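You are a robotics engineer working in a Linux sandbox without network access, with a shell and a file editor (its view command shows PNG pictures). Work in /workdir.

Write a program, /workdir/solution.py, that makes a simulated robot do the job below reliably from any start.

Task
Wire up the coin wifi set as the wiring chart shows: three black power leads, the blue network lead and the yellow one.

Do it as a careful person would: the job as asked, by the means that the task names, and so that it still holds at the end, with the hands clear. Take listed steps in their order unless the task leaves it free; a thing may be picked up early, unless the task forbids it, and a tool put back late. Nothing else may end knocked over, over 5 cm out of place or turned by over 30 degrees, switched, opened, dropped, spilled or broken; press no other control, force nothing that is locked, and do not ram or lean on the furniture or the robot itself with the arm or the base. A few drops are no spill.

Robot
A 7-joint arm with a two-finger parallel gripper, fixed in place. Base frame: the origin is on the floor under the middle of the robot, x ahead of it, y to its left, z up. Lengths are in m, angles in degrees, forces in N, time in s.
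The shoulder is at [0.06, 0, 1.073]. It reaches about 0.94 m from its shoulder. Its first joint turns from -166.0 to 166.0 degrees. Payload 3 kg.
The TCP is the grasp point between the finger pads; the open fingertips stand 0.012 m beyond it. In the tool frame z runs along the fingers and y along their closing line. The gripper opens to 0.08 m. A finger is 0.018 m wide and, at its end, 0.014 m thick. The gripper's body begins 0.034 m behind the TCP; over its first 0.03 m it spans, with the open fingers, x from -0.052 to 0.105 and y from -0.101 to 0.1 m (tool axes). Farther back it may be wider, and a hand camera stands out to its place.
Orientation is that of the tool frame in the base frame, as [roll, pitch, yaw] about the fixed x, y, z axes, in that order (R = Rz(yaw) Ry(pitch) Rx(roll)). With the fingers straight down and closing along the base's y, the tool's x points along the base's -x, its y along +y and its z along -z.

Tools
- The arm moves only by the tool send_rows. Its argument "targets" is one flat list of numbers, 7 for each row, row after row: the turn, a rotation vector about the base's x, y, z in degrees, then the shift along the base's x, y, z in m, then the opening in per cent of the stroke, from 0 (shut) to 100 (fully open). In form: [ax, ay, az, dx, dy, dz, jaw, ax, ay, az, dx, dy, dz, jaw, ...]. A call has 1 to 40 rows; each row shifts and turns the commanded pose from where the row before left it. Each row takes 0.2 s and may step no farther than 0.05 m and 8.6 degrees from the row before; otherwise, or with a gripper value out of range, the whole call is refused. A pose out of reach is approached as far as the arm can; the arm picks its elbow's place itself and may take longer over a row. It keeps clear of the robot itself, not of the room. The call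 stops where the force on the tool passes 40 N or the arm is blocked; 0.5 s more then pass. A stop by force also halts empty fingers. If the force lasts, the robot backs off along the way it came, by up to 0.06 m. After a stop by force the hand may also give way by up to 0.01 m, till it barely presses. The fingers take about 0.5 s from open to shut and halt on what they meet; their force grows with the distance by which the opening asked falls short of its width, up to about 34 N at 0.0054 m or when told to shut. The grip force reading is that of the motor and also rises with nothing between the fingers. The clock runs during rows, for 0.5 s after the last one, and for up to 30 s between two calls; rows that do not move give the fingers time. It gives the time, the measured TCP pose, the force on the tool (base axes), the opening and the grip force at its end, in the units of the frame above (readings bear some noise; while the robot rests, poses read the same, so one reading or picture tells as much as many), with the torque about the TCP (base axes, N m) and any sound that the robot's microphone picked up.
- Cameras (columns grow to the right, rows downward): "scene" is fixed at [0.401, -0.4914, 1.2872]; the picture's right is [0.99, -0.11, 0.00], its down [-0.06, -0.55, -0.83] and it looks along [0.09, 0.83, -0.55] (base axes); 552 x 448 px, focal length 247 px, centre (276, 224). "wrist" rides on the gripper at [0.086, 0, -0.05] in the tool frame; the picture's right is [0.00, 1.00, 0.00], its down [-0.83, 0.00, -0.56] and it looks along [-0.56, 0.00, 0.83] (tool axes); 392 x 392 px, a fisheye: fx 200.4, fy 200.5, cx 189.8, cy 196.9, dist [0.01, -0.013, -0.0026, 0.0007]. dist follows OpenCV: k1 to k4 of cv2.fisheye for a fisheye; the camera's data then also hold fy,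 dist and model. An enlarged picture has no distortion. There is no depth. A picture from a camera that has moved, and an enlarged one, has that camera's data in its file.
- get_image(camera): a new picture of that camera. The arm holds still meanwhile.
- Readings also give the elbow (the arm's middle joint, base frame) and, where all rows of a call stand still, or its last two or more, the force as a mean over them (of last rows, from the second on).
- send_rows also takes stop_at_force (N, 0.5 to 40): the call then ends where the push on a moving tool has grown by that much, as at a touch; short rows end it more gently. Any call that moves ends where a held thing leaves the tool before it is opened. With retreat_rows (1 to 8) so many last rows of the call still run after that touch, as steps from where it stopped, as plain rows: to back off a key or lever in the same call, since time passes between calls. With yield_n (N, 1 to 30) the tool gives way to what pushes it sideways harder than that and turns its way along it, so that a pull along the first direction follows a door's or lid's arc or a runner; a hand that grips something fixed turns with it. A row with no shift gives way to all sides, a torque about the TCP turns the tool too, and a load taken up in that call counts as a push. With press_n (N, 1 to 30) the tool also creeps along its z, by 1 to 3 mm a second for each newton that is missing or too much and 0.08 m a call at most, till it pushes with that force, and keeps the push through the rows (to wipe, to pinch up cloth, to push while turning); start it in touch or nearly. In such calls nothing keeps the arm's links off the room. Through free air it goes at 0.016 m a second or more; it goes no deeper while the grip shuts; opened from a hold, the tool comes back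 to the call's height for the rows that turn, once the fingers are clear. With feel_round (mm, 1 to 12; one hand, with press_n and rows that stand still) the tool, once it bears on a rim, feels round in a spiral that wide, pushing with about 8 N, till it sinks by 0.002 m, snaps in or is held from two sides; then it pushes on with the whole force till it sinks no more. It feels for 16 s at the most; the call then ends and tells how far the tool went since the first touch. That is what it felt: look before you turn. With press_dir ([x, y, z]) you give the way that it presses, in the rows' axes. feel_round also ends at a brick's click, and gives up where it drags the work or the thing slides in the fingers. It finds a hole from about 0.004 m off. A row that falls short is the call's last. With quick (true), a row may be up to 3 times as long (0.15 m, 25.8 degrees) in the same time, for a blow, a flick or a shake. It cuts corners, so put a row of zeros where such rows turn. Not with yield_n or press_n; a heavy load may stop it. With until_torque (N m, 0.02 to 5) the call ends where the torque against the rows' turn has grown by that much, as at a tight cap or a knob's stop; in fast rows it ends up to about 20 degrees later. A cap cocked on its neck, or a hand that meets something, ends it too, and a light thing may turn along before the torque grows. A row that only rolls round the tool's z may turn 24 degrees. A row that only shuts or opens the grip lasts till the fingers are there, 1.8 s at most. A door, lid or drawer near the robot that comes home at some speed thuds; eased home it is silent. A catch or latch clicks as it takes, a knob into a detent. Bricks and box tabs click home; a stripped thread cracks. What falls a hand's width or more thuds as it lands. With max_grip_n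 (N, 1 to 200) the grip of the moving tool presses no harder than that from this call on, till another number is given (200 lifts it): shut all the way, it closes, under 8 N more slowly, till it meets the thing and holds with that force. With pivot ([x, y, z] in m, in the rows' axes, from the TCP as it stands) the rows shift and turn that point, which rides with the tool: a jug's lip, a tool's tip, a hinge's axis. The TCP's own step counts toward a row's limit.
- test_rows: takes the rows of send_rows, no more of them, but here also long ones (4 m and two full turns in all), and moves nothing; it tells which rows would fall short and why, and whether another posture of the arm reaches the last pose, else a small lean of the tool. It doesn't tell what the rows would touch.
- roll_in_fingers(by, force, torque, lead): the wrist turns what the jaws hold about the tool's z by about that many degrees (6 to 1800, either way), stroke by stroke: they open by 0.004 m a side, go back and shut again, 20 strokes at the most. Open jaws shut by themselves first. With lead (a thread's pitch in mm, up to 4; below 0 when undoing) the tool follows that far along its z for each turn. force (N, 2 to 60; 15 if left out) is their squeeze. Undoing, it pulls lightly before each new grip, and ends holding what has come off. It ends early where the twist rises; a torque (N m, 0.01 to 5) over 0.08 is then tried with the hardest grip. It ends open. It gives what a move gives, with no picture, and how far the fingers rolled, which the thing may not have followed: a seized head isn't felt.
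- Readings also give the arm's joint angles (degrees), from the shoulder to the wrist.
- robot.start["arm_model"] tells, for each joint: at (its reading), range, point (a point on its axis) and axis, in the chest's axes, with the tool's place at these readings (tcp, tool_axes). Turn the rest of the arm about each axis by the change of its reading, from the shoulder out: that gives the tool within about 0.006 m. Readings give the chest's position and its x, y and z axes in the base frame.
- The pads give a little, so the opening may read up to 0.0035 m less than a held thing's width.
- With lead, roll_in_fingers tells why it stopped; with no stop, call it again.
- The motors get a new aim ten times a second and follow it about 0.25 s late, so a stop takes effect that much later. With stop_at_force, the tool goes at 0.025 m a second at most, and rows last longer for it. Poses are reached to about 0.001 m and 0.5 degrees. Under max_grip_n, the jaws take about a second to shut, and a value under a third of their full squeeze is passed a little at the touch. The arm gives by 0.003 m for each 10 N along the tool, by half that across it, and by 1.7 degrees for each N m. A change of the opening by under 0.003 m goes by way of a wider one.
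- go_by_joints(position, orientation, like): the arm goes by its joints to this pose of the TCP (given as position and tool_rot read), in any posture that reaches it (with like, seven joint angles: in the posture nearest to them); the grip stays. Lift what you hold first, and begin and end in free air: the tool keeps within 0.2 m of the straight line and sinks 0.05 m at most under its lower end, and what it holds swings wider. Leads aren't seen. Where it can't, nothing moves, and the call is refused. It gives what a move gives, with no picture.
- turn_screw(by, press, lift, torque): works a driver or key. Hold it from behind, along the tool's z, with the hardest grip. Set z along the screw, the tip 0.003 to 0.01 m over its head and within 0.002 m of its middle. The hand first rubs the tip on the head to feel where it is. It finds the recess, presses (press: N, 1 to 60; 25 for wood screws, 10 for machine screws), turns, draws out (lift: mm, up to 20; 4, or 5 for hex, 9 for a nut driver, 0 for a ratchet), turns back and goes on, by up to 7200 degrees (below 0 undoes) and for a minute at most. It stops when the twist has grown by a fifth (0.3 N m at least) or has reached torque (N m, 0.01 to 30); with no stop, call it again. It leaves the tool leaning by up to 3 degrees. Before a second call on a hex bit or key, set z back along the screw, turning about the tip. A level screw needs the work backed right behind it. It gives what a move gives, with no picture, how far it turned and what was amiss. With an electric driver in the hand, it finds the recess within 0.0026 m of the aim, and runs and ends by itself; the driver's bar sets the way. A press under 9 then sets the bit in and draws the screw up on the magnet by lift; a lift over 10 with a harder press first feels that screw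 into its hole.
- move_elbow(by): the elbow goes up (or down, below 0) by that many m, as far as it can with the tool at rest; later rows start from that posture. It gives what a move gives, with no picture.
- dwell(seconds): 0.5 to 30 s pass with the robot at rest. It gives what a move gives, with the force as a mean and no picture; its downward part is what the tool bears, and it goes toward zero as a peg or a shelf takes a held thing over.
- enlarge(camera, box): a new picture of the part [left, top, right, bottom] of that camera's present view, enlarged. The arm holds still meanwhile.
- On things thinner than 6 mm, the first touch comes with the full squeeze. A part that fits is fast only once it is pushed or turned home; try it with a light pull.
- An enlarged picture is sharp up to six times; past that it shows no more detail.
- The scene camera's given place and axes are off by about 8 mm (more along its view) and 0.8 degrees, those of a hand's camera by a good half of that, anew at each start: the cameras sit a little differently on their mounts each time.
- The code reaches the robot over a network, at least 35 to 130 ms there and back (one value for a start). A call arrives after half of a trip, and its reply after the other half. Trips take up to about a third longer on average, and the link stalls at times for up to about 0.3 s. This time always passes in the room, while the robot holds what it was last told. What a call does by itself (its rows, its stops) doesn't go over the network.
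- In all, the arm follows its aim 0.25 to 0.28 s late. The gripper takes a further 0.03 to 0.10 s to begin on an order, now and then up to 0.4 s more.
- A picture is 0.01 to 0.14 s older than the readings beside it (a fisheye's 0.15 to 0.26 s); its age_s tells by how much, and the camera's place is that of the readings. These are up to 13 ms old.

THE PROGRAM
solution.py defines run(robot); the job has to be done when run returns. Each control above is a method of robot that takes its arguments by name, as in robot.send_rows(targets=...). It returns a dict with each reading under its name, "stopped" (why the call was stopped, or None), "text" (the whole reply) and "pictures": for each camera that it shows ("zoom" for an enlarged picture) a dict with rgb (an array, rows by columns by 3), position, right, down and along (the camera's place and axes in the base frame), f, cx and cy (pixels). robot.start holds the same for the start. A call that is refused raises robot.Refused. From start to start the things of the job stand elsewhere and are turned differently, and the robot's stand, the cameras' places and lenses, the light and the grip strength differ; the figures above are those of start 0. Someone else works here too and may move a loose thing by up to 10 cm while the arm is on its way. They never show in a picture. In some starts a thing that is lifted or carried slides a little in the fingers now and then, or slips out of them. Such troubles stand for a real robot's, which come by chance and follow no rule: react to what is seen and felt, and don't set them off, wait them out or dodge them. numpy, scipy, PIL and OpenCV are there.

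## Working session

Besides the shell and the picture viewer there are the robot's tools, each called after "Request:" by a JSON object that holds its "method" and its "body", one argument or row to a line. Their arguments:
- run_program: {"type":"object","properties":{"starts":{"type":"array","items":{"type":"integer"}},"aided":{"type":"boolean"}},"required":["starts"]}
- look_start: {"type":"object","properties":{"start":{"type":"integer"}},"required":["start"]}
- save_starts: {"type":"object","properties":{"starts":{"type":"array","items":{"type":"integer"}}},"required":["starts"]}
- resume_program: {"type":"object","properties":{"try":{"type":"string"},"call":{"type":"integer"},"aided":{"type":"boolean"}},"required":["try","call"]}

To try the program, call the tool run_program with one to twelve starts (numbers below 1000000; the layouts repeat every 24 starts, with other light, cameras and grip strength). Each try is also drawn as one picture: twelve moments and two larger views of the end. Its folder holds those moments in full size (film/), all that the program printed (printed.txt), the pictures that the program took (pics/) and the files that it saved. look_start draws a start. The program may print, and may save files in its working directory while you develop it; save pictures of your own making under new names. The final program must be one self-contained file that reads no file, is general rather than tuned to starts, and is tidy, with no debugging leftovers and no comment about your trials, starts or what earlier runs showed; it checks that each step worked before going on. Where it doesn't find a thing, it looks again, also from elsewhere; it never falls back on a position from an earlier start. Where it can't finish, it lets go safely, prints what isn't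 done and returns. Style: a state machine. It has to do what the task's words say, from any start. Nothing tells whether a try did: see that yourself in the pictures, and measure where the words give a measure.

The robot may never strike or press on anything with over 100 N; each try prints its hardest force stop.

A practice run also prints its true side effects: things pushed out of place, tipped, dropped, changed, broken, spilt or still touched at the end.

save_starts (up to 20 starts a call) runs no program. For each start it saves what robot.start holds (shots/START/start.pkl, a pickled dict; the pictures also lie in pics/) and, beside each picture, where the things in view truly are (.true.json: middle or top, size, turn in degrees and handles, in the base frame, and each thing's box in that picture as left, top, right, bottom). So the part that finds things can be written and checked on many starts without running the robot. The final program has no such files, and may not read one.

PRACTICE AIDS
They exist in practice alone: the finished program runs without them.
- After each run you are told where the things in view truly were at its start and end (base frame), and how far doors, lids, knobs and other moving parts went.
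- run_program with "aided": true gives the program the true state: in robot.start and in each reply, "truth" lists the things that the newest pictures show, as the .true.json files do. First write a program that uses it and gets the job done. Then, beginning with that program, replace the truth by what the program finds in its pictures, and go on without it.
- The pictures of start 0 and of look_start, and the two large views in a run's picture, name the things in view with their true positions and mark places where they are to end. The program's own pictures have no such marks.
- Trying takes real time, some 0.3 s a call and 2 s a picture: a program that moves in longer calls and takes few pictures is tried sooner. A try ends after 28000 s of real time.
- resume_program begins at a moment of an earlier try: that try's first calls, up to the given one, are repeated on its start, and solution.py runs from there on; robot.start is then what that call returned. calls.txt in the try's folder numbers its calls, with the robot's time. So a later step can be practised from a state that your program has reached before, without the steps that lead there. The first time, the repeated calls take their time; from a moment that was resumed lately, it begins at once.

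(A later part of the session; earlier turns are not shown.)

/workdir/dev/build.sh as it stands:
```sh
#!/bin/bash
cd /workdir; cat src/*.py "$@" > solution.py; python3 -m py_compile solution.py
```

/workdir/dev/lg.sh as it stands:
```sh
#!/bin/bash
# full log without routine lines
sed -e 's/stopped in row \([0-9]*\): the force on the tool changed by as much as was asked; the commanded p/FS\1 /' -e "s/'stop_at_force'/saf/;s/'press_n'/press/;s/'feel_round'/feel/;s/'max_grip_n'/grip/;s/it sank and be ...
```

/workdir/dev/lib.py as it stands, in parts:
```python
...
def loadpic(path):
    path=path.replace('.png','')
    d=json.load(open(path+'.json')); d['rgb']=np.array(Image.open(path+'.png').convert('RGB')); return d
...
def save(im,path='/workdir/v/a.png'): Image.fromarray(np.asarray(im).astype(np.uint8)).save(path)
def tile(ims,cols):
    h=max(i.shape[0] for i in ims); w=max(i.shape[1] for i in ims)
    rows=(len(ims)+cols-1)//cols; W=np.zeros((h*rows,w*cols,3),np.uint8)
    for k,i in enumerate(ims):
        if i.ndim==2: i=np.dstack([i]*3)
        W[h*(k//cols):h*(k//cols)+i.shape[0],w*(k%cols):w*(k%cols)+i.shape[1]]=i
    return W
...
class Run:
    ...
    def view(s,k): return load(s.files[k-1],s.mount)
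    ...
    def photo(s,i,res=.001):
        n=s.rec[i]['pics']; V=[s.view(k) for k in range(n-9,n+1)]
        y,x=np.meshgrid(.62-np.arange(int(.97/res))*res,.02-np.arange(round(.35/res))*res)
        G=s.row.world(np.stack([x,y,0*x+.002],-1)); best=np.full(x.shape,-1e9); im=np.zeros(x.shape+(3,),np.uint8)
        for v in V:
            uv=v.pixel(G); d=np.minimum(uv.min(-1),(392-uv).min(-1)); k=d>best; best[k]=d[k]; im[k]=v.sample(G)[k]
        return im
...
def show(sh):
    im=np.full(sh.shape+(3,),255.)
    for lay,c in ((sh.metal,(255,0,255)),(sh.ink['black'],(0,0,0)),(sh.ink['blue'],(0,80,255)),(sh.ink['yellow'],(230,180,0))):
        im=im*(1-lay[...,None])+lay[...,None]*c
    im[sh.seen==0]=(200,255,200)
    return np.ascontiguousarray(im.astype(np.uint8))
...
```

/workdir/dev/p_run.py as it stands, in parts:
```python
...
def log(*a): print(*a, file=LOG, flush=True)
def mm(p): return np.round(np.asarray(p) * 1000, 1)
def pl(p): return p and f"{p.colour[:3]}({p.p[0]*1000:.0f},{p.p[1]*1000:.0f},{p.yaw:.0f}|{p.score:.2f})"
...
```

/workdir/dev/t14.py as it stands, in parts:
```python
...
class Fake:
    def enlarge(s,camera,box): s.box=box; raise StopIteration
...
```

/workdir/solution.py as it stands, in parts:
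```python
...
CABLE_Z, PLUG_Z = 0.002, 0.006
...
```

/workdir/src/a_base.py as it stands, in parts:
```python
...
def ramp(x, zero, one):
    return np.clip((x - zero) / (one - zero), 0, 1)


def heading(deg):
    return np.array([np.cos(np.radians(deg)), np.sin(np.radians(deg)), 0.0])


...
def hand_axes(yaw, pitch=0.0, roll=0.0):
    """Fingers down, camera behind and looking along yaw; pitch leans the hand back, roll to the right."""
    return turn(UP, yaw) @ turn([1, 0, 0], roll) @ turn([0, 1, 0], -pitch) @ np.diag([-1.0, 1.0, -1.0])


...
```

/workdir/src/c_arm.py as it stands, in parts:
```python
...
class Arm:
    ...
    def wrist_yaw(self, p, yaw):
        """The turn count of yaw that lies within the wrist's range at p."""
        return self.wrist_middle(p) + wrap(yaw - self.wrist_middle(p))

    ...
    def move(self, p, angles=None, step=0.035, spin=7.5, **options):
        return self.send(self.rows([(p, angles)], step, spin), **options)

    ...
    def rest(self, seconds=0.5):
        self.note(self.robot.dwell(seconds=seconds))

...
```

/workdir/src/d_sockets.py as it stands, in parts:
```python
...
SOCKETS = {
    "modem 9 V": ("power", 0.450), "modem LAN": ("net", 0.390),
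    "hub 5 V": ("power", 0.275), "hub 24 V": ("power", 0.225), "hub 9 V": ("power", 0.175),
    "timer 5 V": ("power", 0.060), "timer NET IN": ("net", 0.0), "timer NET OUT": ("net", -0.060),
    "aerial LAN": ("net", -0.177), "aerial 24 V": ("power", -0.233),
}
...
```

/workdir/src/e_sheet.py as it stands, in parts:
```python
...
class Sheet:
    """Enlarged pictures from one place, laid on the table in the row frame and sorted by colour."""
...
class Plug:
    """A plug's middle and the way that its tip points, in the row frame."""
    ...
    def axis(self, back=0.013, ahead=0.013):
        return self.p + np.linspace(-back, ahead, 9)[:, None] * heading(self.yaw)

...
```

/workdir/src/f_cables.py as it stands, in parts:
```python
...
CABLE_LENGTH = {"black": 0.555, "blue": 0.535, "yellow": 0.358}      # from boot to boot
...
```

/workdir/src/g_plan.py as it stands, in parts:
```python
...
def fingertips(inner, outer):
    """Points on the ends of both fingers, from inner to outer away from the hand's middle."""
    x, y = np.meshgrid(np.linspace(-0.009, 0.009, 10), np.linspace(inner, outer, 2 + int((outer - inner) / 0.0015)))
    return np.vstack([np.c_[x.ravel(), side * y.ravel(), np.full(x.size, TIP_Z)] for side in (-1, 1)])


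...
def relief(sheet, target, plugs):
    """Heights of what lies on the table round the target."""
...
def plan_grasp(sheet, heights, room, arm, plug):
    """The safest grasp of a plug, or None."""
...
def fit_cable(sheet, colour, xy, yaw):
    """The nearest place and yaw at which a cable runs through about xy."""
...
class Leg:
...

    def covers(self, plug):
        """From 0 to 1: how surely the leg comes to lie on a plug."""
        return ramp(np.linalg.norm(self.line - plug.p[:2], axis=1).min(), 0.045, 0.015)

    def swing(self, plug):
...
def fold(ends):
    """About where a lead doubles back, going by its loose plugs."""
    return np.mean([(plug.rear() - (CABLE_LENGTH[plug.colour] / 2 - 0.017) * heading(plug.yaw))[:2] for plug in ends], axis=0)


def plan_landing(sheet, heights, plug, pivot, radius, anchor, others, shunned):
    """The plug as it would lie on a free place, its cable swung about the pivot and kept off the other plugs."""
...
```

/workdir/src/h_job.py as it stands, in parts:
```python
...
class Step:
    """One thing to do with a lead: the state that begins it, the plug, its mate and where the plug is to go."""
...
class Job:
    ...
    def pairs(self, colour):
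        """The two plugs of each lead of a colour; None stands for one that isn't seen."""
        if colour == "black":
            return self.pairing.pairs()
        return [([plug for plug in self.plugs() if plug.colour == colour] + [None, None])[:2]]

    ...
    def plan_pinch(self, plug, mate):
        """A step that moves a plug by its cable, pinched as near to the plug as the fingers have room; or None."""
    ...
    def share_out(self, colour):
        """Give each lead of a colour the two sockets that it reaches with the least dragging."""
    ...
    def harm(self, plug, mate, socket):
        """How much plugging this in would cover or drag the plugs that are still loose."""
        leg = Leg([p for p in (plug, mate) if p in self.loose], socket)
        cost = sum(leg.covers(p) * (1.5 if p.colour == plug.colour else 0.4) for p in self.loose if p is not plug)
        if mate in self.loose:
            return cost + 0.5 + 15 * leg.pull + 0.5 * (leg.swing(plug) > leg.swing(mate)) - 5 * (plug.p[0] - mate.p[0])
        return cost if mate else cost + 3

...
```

View /workdir/v/b.png

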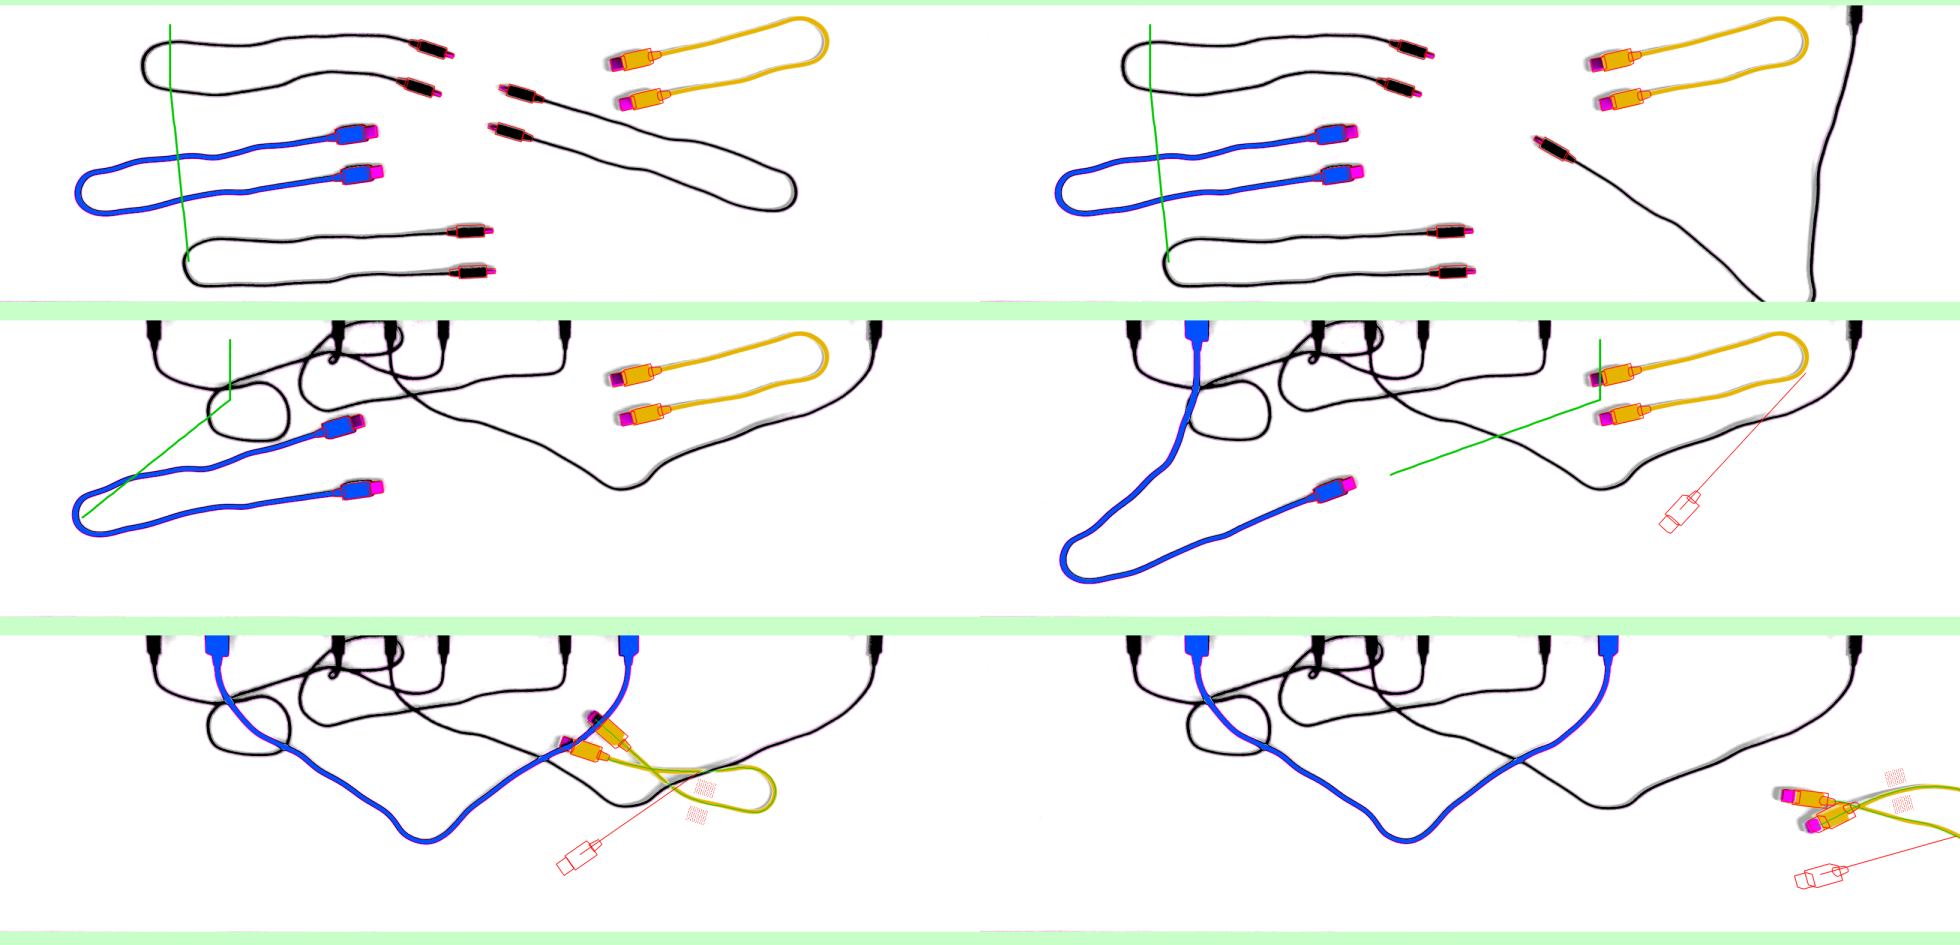

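```bash
cd /workdir && python3 - <<'EOF'
s=open('src/g_plan.py').read()
s=s.replace('''    def covers(self, plug):
        """From 0 to 1: how surely the leg comes to lie on a plug."""
        return ramp(np.linalg.norm(self.line - plug.p[:2], axis=1).min(), 0.045, 0.015)
''','''    def covers(self, plug, cable=0.0):
        """From 0 to 1: how surely the leg comes to lie on a plug, or on that much of its cable."""
        return ramp(cKDTree(self.line).query(plug.axis(cable, 0)[:, :2])[0].min(), 0.045, 0.015)
''')
open('src/g_plan.py','w').write(s)
s=open('src/h_job.py').read()
s=s.replace('''        if mate in self.loose:
            return cost + 0.5''','''        cost += sum(0.5 * leg.covers(p, 0.27) for p in self.loose if p.colour == plug.colour and p not in (plug, mate))
        if mate in self.loose:
            return cost + 0.5''')
open('src/h_job.py','w').write(s)
EOF
cat > dev/p_x8.py <<'EOF'

def scene(job, tag):
    arm = job.arm; arm.rest(1.0)
    arm.robot.r.enlarge(camera='scene', box=[130, 0, 400, 270]); arm.robot.pics += 1; arm.robot.n += 1
    log('scene', tag, arm.robot.pics, mm(arm.p), arm.angles, arm.force, arm.reply['joint angles'])
def hoist(job):
    arm, step = job.arm, job.step; L = CABLE_LENGTH[step.plug.colour]
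    f = fold([step.plug]); stub = np.array([-0.08, SOCKETS[step.socket][1]])
    far = Plug(step.plug.colour, np.r_[f, PLUG_Z], 0); job.step = Step(0, None, far, None, step.grasp)
    laid = job.plan_landing(stub, 0.7 * L); job.step = step
    log('fold', mm(f), 'laid', pl(laid))
    arm.move(np.r_[min(arm.p[0], -0.1), arm.p[1], 0.08], step=0.02)
    arm.move(np.r_[np.clip(f[0], -0.2, -0.15), (f[1] + arm.p[1]) / 2, 0.3], (arm.angles[0], 0, 0), step=0.02); scene(job, 'half')
    arm.move(np.r_[arm.p[:2], L + 0.06], step=0.02); scene(job, 'top')
    yaw = laid.yaw + 180
    arm.move(np.r_[(laid.p + 0.05 * heading(yaw))[:2], L + 0.06], (arm.wrist_yaw(laid.p, yaw), 0, 0), step=0.015); scene(job, 'over')
    arm.move(np.r_[(arm.p[:2] + stub) / 2, L / 2], step=0.02); scene(job, 'down')
    arm.move(np.r_[stub - [0.03, 0], 0.08], (0, 0, 0), step=0.02); scene(job, 'low')
    return job.carry
def resume(job):
    plan = ['hoist', 'pinch blue 0', 'pinch yellow 1', 'pinch black 0', 'hoist yellow']
    take = job.take
    def choose():
        if not plan: return None
        what = plan.pop(0).split()
        if what[0] == 'hoist':
            c = what[1] if what[1:] else 'black'
            opts = [(p, m, w) for pair, w in job.share_out(c) for p, m in (pair, pair[::-1]) if p in job.loose and m in job.loose and job.plan_grasp(p)]
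            p, m, w = max(opts, key=lambda o: o[1].p[0])
            job.step = Step(0, None, p, m, job.plan_grasp(p), w[0])
            def take2():
                s = take(); job.take = take
                if s == job.carry:
                    def up(): return hoist(job)
                    return up
                return s
            job.take = take2
            return job.approach
        opts = [job.plan_pinch(p, m) for pair in job.pairs(what[1]) for p, m in (pair, pair[::-1]) if p in job.loose]
        opts = sorted([o for o in opts if o], key=lambda o: o.grasp.cost)
        if not opts: return choose
        job.step = opts[-1]
        return job.pinch
    job.choose = choose
EOF
dev/build.sh dev/p_run.py dev/p_x8.py
```

```text
(no output)
```

Request:
{"method": "run_program", "body": {
  "starts": [34,27],
  "aided": true
}}

```text
start 34: the program ran to its end; ended at 280 s after 226 calls; force stops 0; side effects: none; picture: runs/016_start34/film.png
truly, at the start (base frame, m): power lead middle [0.261, 0.566, 0.743]; power lead middle [0.426, 0.288, 0.744]; power plug middle [0.293, 0.38, 0.746], turned 47.0 degrees; power plug middle [0.321, 0.412, 0.746], turned 50.0 degrees; power lead middle [0.114, 0.374, 0.697]; power plug middle [0.243, 0.301, 0.746], turned 69.0 degrees; power plug middle [0.247, 0.34, 0.746], turned 75.0 degrees; blue network lead middle [0.136, 0.614, 0.743]; blue network plug middle [0.219, 0.477, 0.746], turned -142.0 degrees; blue network plug middle [0.246, 0.503, 0.746], turned -137.0 degrees; yellow network lead middle [0.479, 0.273, 0.744]; yellow network plug middle [0.422, 0.378, 0.746], turned 13.0 degrees; yellow network plug middle [0.468, 0.38, 0.746], turned 29.0 degrees
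truly, at the end (base frame, m): power lead middle [0.172, 0.46, 0.746]; power plug middle [0.379, 0.535, 0.766], turned -46.0 degrees; power plug middle [0.092, 0.638, 0.746], turned -16.0 degrees; power lead middle [0.488, 0.234, 0.744]; power plug middle [0.357, 0.324, 0.746], turned -119.0 degrees; power plug middle [0.367, 0.339, 0.746], turned -134.0 degrees; power lead middle [0.113, 0.374, 0.697]; power plug middle [0.243, 0.301, 0.746], turned 68.0 degrees; power plug middle [0.247, 0.34, 0.746], turned 75.0 degrees; blue network lead middle [0.136, 0.614, 0.745]; blue network plug middle [0.145, 0.445, 0.746], turned -167.0 degrees; blue network plug middle [0.261, 0.504, 0.746], turned -147.0 degrees; yellow network lead middle [0.588, 0.24, 0.746]; yellow network plug middle [0.586, 0.072, 0.746], turned 175.0 degrees; yellow network plug middle [0.546, 0.37, 0.766], turned -45.0 degrees
plugged 2 tries [0, 0, 0, 0, 0]

start 27: the program ran to its end; ended at 185 s after 165 calls; force stops 0; side effects: none; picture: runs/016_start27/film.png
truly, at the start (base frame, m): power lead middle [0.117, 0.664, 0.742]; power plug middle [0.205, 0.538, 0.746], turned -153.0 degrees; power plug middle [0.241, 0.556, 0.746], turned -153.0 degrees; power lead middle [0.332, 0.312, 0.742]; power plug middle [0.237, 0.444, 0.746], turned 29.0 degrees; power plug middle [0.272, 0.463, 0.746], turned 29.0 degrees; power lead middle [0.007, 0.494, 0.742]; power plug middle [0.113, 0.371, 0.746], turned -132.0 degrees; power plug middle [0.14, 0.401, 0.746], turned -132.0 degrees; blue network lead middle [-0.012, 0.63, 0.742]; blue network plug middle [0.102, 0.52, 0.746], turned -127.0 degrees; blue network plug middle [0.126, 0.552, 0.746], turned -127.0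 degrees; yellow network lead middle [0.459, 0.331, 0.743]; yellow network plug middle [0.353, 0.373, 0.746], turned 58.0 degrees; yellow network plug middle [0.374, 0.407, 0.746], turned 58.0 degrees
truly, at the end (base frame, m): power lead middle [0.082, 0.608, 0.747]; power plug middle [0.202, 0.641, 0.766], turned -45.0 degrees; power plug middle [0.243, 0.556, 0.746], turned -133.0 degrees; power lead middle [0.333, 0.316, 0.742]; power plug middle [0.235, 0.447, 0.746], turned 28.0 degrees; power plug middle [0.272, 0.463, 0.746], turned 29.0 degrees; power lead middle [0.007, 0.494, 0.742]; power plug middle [0.113, 0.371, 0.746], turned -132.0 degrees; power plug middle [0.14, 0.401, 0.746], turned -132.0 degrees; blue network lead middle [-0.012, 0.63, 0.742]; blue network plug middle [0.102, 0.52, 0.746], turned -127.0 degrees; blue network plug middle [0.126, 0.552, 0.746], turned -127.0 degrees; yellow network lead middle [0.405, 0.248, 0.748]; yellow network plug middle [0.44, 0.405, 0.766], turned -45.0 degrees; yellow network plug middle [0.53, 0.136, 0.746], turned -119.0 degrees
plugged 2 tries [0, 0, 0, 0, 0]
```

```bash
cd /workdir && for s in 34 27; do dev/lg.sh 016_start$s | cut -c1-190 | grep -v "^  .*saf"; done; python3 - <<'EOF'
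exec(open('/workdir/dev/lib.py').read())
import re
ims=[]
for s in (34,27):
    r=Run(f'016_start{s}')
    for l in open(r.dir+'/log.txt'):
        if l.startswith('scene') and 'low' not in l: ims.append(loadpic(r.files[int(l.split()[2])-1])['rgb'])
save(tile(ims,4),'/workdir/v/b.png')
ims=[]
for s in (34,27):
    r=Run(f'016_start{s}'); ims.append([r.photo(i) for i in range(len(r.rec))]); print([x['call'] for x in r.rec])
save(tile([i for a in ims for i in a],2))
EOF
```

```text
4 6s/5 find_devices > survey 
31 30s/23 survey > scan [0.5120368642252083, 0.420517183049229, 0.7397406706791412] 44.97571657024981 [0.0009229137984957769, 0.0017879844204598985, 0.0008060277055844295, -0.009770609197895
44 34s/38 sort_out > choose bla(-16,129,-76|0.73) bla(-55,121,-77|0.70) bla(-141,130,95|0.63) bla(-182,126,92|0.61) bla(-244,131,-61|0.55) bla(-274,107,-68|0.54) blu(-166,250,-97|0.88) blu(-
44 34s/38 choose > approach 
48 47s/43 approach > take2 bla(-55,122,-76|0.70) -> hub 9 V cost 2.7  roll 8 z 16.4
       55 send {grip: 8} [-57.2 123.8  16.1] F [-0.8  0.6 -0.5] 0.011  
       56 send {grip: 200} [-57.2 123.9  16.1] F [-0.4  0.4 -0.2] 0.0109  
57 59s/50 take2 > up 
fold [-122.9  397.4] laid bla(-160,580,101|0.00)
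scene half 30 [-149.8  260.1  300.2] [-76.2  -0.1  -0.2] [ 0.2  0.1 -0.2] [65.8, -2.0, 6.1, 125.7, 0.4, 56.4, 102.9]
scene top 31 [-149.9  261.2  615.4] [-76.2  -0.1  -0.1] [ 0.1  0.1 -0.3] [62.9, 0.4, 9.2, 75.4, 0.1, 104.3, 103.3]
scene over 32 [-150.6  421.5  614.7] [-77.8   0.1  -0.2] [-0.2 -0.  -0.5] [82.5, 35.0, 9.8, 22.5, -6.6, 123.0, 119.8]
scene down 33 [-115.6  297.2  278.9] [-77.8  -0.   -0.2] [ 0.1 -0.2 -0.1] [72.7, 7.3, 1.0, 117.3, -0.1, 55.6, 106.7]
scene low 34 [-110.1  175.8   78.6] [0.2 0.4 0. ] [ 0.  -0.  -0.3] [60.3, 22.5, 1.5, 131.3, -1.6, 25.8, 17.9]
73 86s/88 up > carry 
82 94s/98 carry > insert true held [  3.3   0.2 -10.3] tilt 90 pic 36 j [58.4, 36.5, 1.2, 114.5, -1.7, 29.0, 16.1]
       84 send {press: 3} [-16.2 174.9  35.5] F [ 2.9 -0.6 -0.8] 0.0109  
       86 send {grip: 200} [-16.2 174.9  35.4] F [-0.3  0.1 -0.1] 0.0199  
101 109s/121 sort_out > choose bla(-143,443,18|0.65) bla(-141,129,95|0.63) bla(-183,126,92|0.61) bla(-274,107,-67|0.55) bla(-244,131,-61|0.53) blu(-118,238,-103|0.89) blu(-166,250,-97|0.87) 
       113 send {grip: 200} [-161.7  293.    12.9] F [-0.1  0.6  0. ] 0.0038  
113 133s/136 pinch > shift blu(-166,250,-97|0.87) s 18 at [-161.8  293.2] gap 0.0038
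       117 send {grip: 200} [-218.   315.7   16.7] F [-0.3 -0.1 -0.3] 0.0156  
119 147s/150 shift > scan to blu(-240,280,-122|0.00) at [-218.   315.6]
132 151s/164 sort_out > choose bla(-141,130,95|0.64) bla(-182,126,92|0.58) bla(-274,107,-67|0.55) bla(-244,131,-61|0.53) blu(-117,239,-102|0.90) blu(-241,278,-123|0.89) yel(-95,32,58|0.97) y
       145 send {grip: 200} [-90.  -78.4  13.6] F [-0.   0.4  0.2] 0.0036  
145 174s/175 pinch > shift yel(-61,0,73|0.94) s 57 at [-90.  -78.3] gap 0.0036
       150 send {grip: 200} [-200.8  -40.2   16.9] F [-0.3  0.4 -0.1] 0.0157  
152 195s/202 shift > scan to yel(-240,30,120|0.00) at [-200.1  -40. ]
       154 go_b {'position': [0.3593, 0.4365, 1.1059], 'orientation': [-179.8, -26.1, -135.1], 'like': [55.562286158557235, 0, 0, 100, 0, 100, np.float64(10.574298036339087)]} [-96.5 119.4 3
166 201s/217 sort_out > choose bla(-138,123,88|0.63) bla(-183,132,95|0.61) bla(-274,107,-67|0.54) bla(-244,131,-61|0.54) blu(-240,278,-123|0.90) blu(-117,239,-102|0.89) yel(-109,34,42|0.97) 
170 215s/224 pinch > choose bla(-274,107,-67|0.54) s 99 at [-264.8  209.6] gap 0.0135
170 215s/224 choose > approach 
174 220s/227 approach > take2 yel(-242,28,141|0.88) -> timer NET OUT cost 0.1  roll 0 z 13.2
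       182 send {grip: 8} [-240.3   27.6   12.6] F [0.3 1.  0.3] 0.0147  
       183 send {grip: 200} [-240.3   27.6   12.6] F [ 0.1  0.2 -0.5] 0.0142  
184 233s/233 take2 > up 
fold [-97.5 -87.3] laid yel(-150,-300,-106|0.00)
scene half 78 [-149.6  -29.7  299.7] [141.2   0.6   0.1] [-0.2 -0.3 -0.4] [24.0, -11.2, 14.2, 135.6, 3.6, 55.8, -150.4]
scene top 79 [-149.2  -30.   418.9] [141.2   0.6   0.1] [ 0.  -0.  -0.4] [24.3, -16.3, 12.7, 122.8, 3.9, 73.7, -150.9]
scene over 80 [-136.5 -251.7  416.7] [73.7 -0.2 -0.2] [-0.2  0.1 -0.1] [10.2, -1.8, 5.1, 108.0, 0.0, 73.5, -103.4]
scene down 81 [-107.1 -155.1  179.3] [73.7 -0.2 -0.2] [ 0.1 -0.  -0.1] [15.8, 11.2, 10.1, 129.0, -3.4, 39.8, -90.5]
scene low 82 [-109.9  -60.1   79.5] [ 0.1 -0.   0.1] [ 0.   0.2 -0.1] [33.3, 20.7, 2.3, 134.3, -1.6, 25.0, -8.3]
200 257s/263 up > carry 
207 263s/270 carry > insert true held [ 3.  -0.2 -5.9] tilt 86 pic 84 j [36.3, 35.5, 0.6, 117.0, -1.0, 27.9, -7.4]
       209 send {press: 3} [-13.5 -59.9  32. ] F [ 3.  -0.8 -1.8] 0.0142  
226 279s/292 sort_out > choose bla(-160,45,92|0.57) bla(-177,41,106|0.55) bla(-244,131,-61|0.54) bla(-274,107,-67|0.53) blu(-117,239,-102|0.89) blu(-240,278,-123|0.89) yel(-194,-298,-141|0.8
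226 279s/292 choose > None 
4 6s/5 find_devices > survey 
31 30s/23 survey > scan [0.40744554211442235, 0.4557471711486292, 0.7398191146321951] 45.02353779531006 [0.00847447642285896, 0.0005163585732731898, 0.007525037400760949, -0.0072406679901174
44 34s/37 sort_out > choose bla(-46,187,-108|0.67) bla(-90,99,73|0.66) bla(-84,200,-108|0.66) bla(-128,110,74|0.65) bla(-226,149,-88|0.59) bla(-266,147,-87|0.59) blu(-131,268,-81|0.89) blu(-
44 34s/38 choose > approach 
48 47s/43 approach > take2 bla(-84,201,-108|0.66) -> hub 5 V cost 2.7  roll 4 z 16.4
       54 send {grip: 8} [-84.8 201.5  16.8] F [-0.4  0.1  0.2] 0.0111  
       55 send {grip: 200} [-84.8 201.5  16.8] F [ 0.1  0.1 -0.1] 0.0103  
56 59s/49 take2 > up 
fold [  4.2 470.2] laid bla(-240,590,117|0.00)
scene half 30 [-130.6  284.7  217.6] [-108.2   -0.1    1.4] [-0.1  0.2 -0.4] [155.3, 38.4, -76.7, 119.7, 44.1, 57.9, 118.7]
scene top 31 [-130.5  284.7  218.4] [-108.2   -0.1    1.4] [-0.3 -0.1 -0.2] [155.4, 38.3, -76.8, 119.7, 44.0, 58.0, 118.7]
scene over 32 [-144.3  322.5  276.7] [-101.7   -0.     1.2] [-0.1  0.1 -0.2] [160.0, 36.3, -81.3, 113.8, 39.2, 64.9, 118.9]
scene down 33 [-113.2  298.7  277.7] [-101.7   -0.     1.2] [ 0.  -0.  -0.4] [154.2, 36.1, -79.5, 112.1, 38.7, 65.1, 115.7]
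scene low 34 [-107.5  276.3   79. ] [ 0.2 -0.2  0. ] [ 0.2 -0.1 -0.1] [124.3, 37.9, -41.5, 118.0, 40.2, 39.3, 10.8]
73 78s/70 up > carry 
82 85s/79 carry > insert true held [  0.1  -0.1 -10.3] tilt 91 pic 36 j [113.0, 50.2, -37.1, 102.6, 42.7, 42.3, 7.7]
       84 send {press: 3} [-14.3 275.8  36.4] F [1.2 2.2 2.4] 0.0103  
       90 go_b {'position': [0.2543, 0.4738, 1.1054], 'orientation': [180.0, -25.8, -135.3], 'like': [67.70202290244028, 0, 0, 100, 0, 100, np.float64(23.002022902395254)]} [-95.3 121.2 365.
102 103s/103 sort_out > choose bla(-45,186,-88|0.68) bla(-90,99,74|0.66) bla(-128,110,74|0.66) bla(-226,149,-88|0.61) bla(-266,147,-88|0.58) blu(-131,268,-81|0.90) blu(-171,262,-82|0.87) yel
106 118s/110 pinch > choose blu(-171,262,-82|0.87) s 102 at [-188.3  391.9] gap 0.0138
106 118s/110 choose > choose 
110 124s/117 pinch > choose bla(-45,186,-88|0.68) s 129 at [-97.4 330.7] gap 0.0138
110 124s/117 choose > approach 
114 128s/120 approach > take2 yel(-96,-22,103|0.85) -> timer NET OUT cost 1.7  roll -4 z 15.5
       120 send {grip: 8} [-96.9 -24.5  15.6] F [0.7 0.3 0. ] 0.0146  
       121 send {grip: 200} [-96.9 -24.5  15.6] F [0.4 0.2 0.2] 0.0146  
122 139s/128 take2 > up 
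fold [ -54.3 -202.7] laid yel(-150,-300,-106|0.00)
scene half 54 [-148.5 -113.3  301.9] [103.3   0.2  -0.1] [ 0.2  0.3 -0.1] [18.1, -21.3, 21.0, 144.3, 9.3, 56.1, -115.8]
scene top 55 [-149.9 -114.4  417.6] [103.3   0.2  -0.1] [ 0.   0.1 -0. ] [18.7, -26.6, 17.8, 131.5, 8.4, 74.2, -115.9]
scene over 56 [-134.9 -251.7  416.5] [74.  -0.2 -0.1] [ 0.   0.1 -0.1] [8.3, -17.3, 13.2, 124.2, 3.9, 72.6, -99.3]
scene down 57 [-106.3 -155.2  180.6] [74.  -0.2 -0.1] [-0.  -0.2 -0.1] [13.7, 0.8, 21.6, 143.0, -0.8, 36.2, -83.0]
scene low 58 [-111.3  -60.4   77.5] [-0.  0. -0.] [-0.2  0.1 -0.1] [30.3, 15.5, 14.8, 145.1, -11.3, 20.4, 10.1]
138 162s/156 up > carry 
145 168s/164 carry > insert true held [ 3.9 -0.1 -9.2] tilt 91 pic 60 j [33.7, 30.1, 11.3, 128.7, -14.9, 22.4, 12.3]
       147 send {press: 3} [-16.5 -59.2  34.7] F [4.  0.4 0.7] 0.0146  
       153 go_b {'position': [0.2548, 0.4746, 1.1082], 'orientation': [-180.0, -26.1, -135.3], 'like': [67.68425721750536, 0, 0, 100, 0, 100, np.float64(22.984257217460367)]} [-94.  121.3 36
165 184s/189 sort_out > choose bla(-44,186,-88|0.69) bla(-90,99,73|0.67) bla(-127,114,74|0.64) bla(-226,149,-88|0.61) bla(-266,147,-88|0.57) blu(-130,268,-81|0.89) blu(-170,262,-82|0.87) yel
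165 184s/189 choose > None 
[44, 101, 132, 166, 226]
[44, 102, 165]
```

View /workdir/v/b.png

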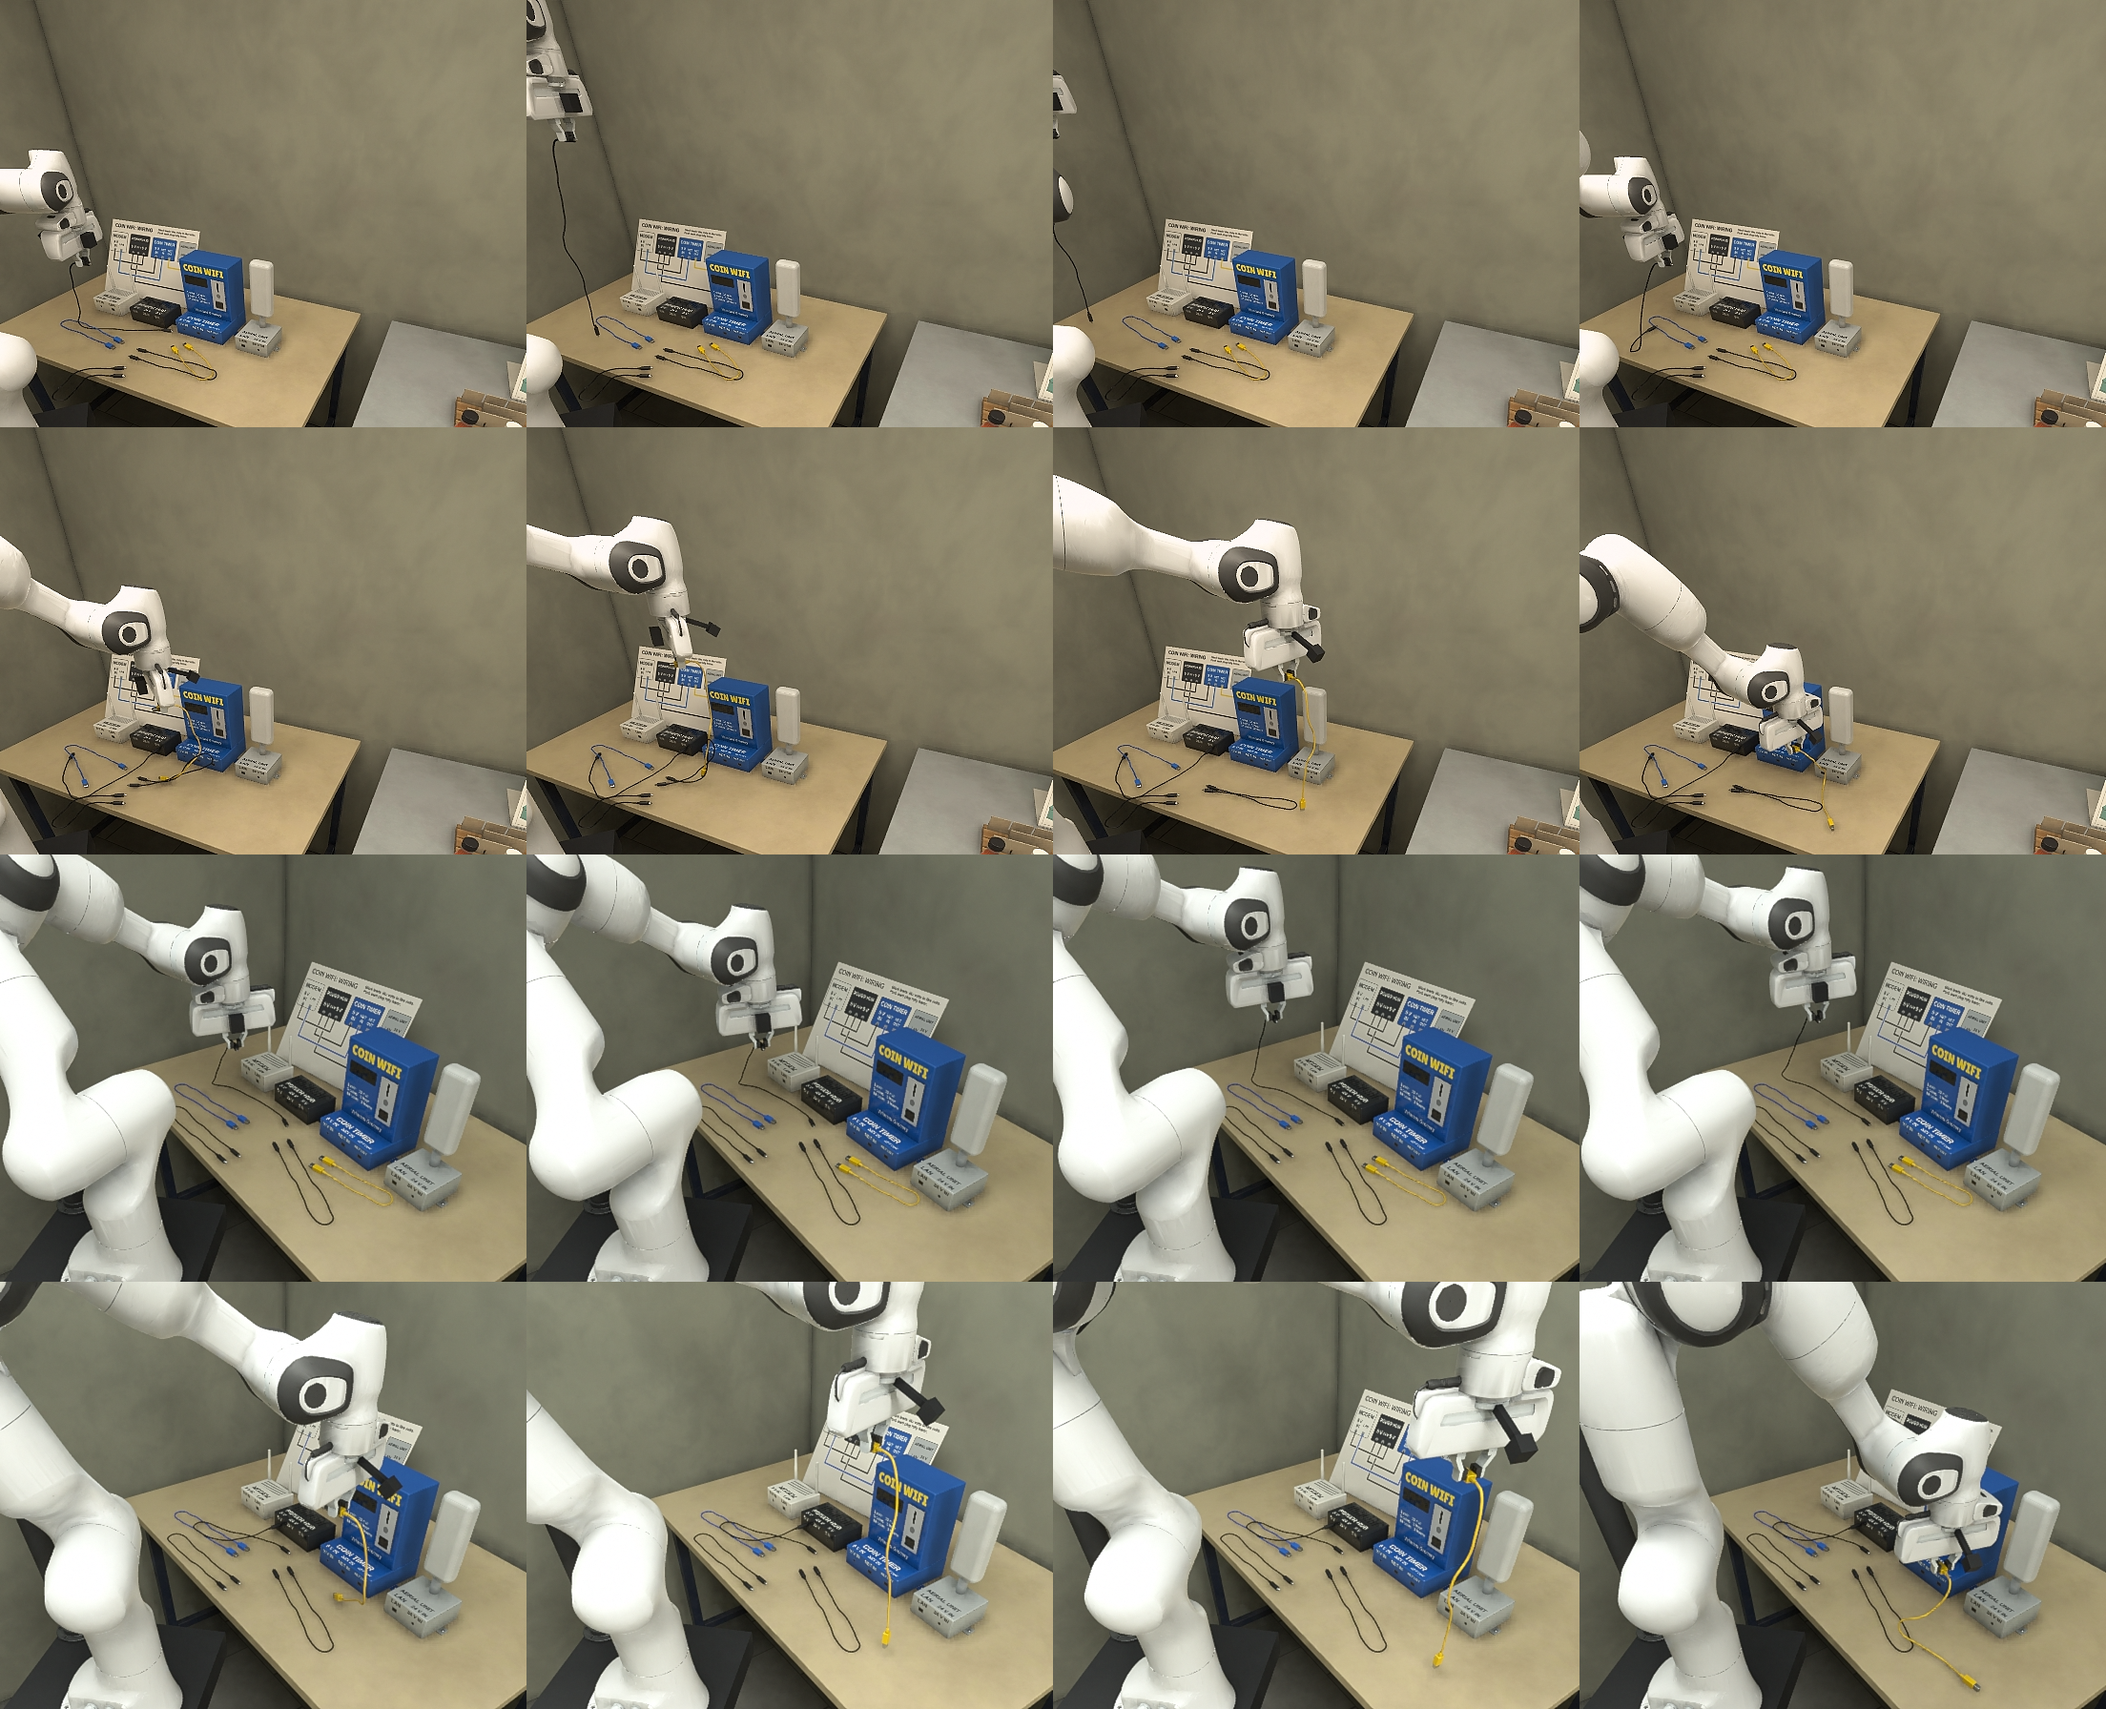

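View /workdir/v/a.png

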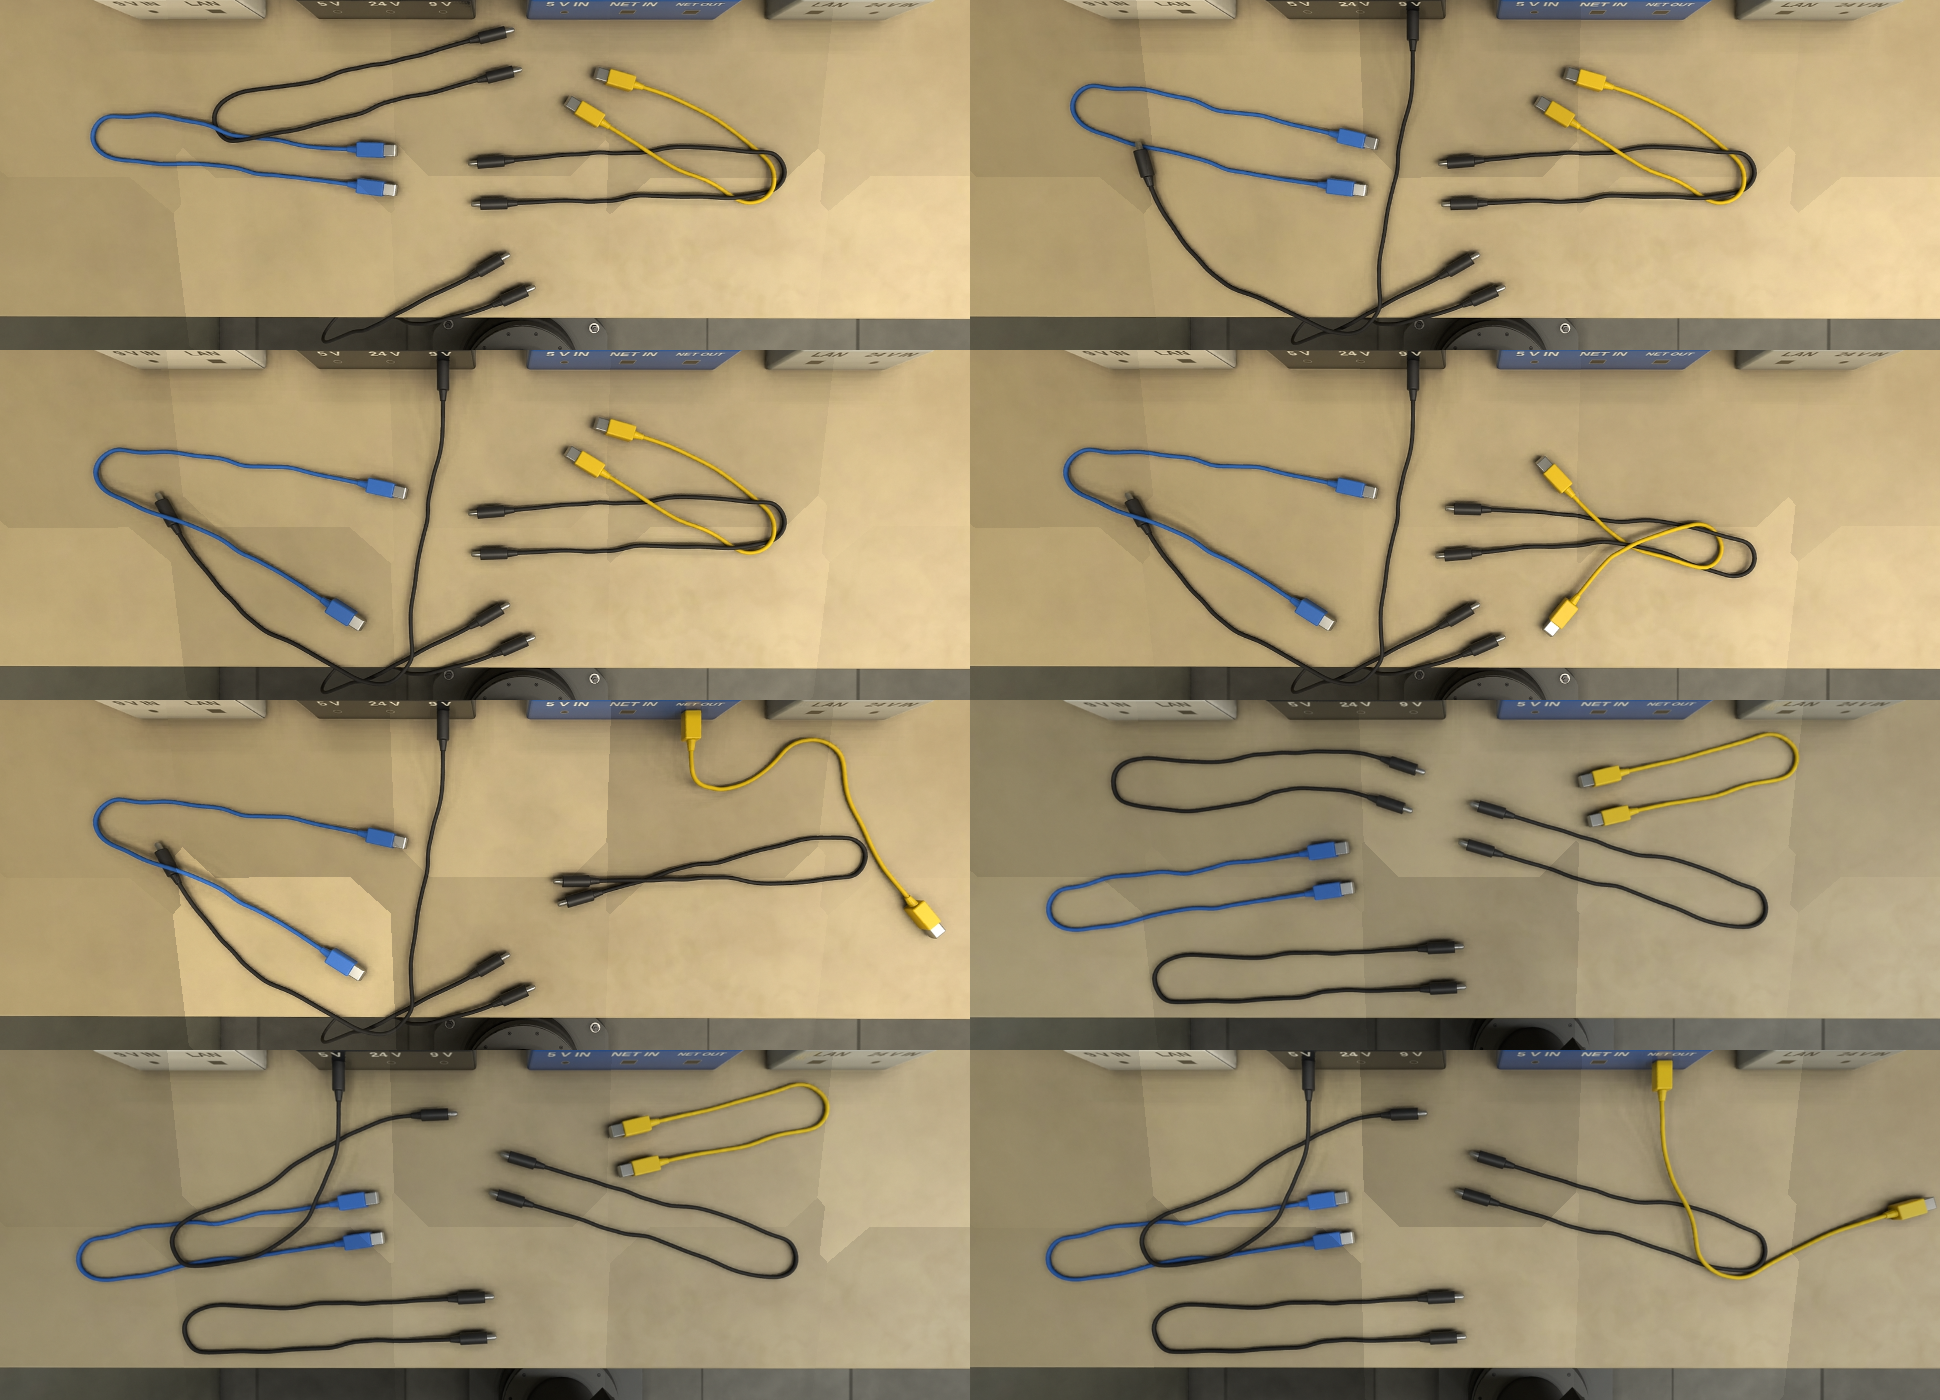

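```bash
cd /workdir && cat > dev/t23.py <<'EOF'
exec(open('/workdir/dev/t22.py').read().split("if __name__")[0])
ims=[]
for name,call,add,xy,yaw,c in (('016_start34',166,2,(-.2648,.2096),-67,'black'),('016_start27',102,2,(-.1883,.3919),-82,'blue'),('016_start27',102,4,(-.0974,.3307),-120,'black')):
    r=Run(name); n=[x for x in r.rec if x['call']==call][0]['pics']+add; xy=np.array(xy); v=r.view(n)
    sh=Sheet([v],r.row,xy-.07,xy+.07,.0004); p,a=fit_cable(sh,c,xy,yaw); H=relief(sh,None,[]); print(p-xy,a)
    im=show(sh); im[H>.003]=im[H>.003]//2+[100,0,0]
    for q in fingertips(.006,.022)@hand_axes(a).T+np.r_[p,0]: cv2.circle(im,tuple(int(v) for v in ((q[:2]-sh.lo)/sh.res)[::-1]),0,(0,200,0))
    ims+=[v.rgb,im[::-1,::-1]]
save(tile(ims,6))
EOF
python3 dev/t23.py
```

```text
[-0.0032 -0.0014] -48.07690607715074
[0.0002 0.    ] -85.7584884115904
[ 0.0065 -0.0038] -99.99584021227567
```

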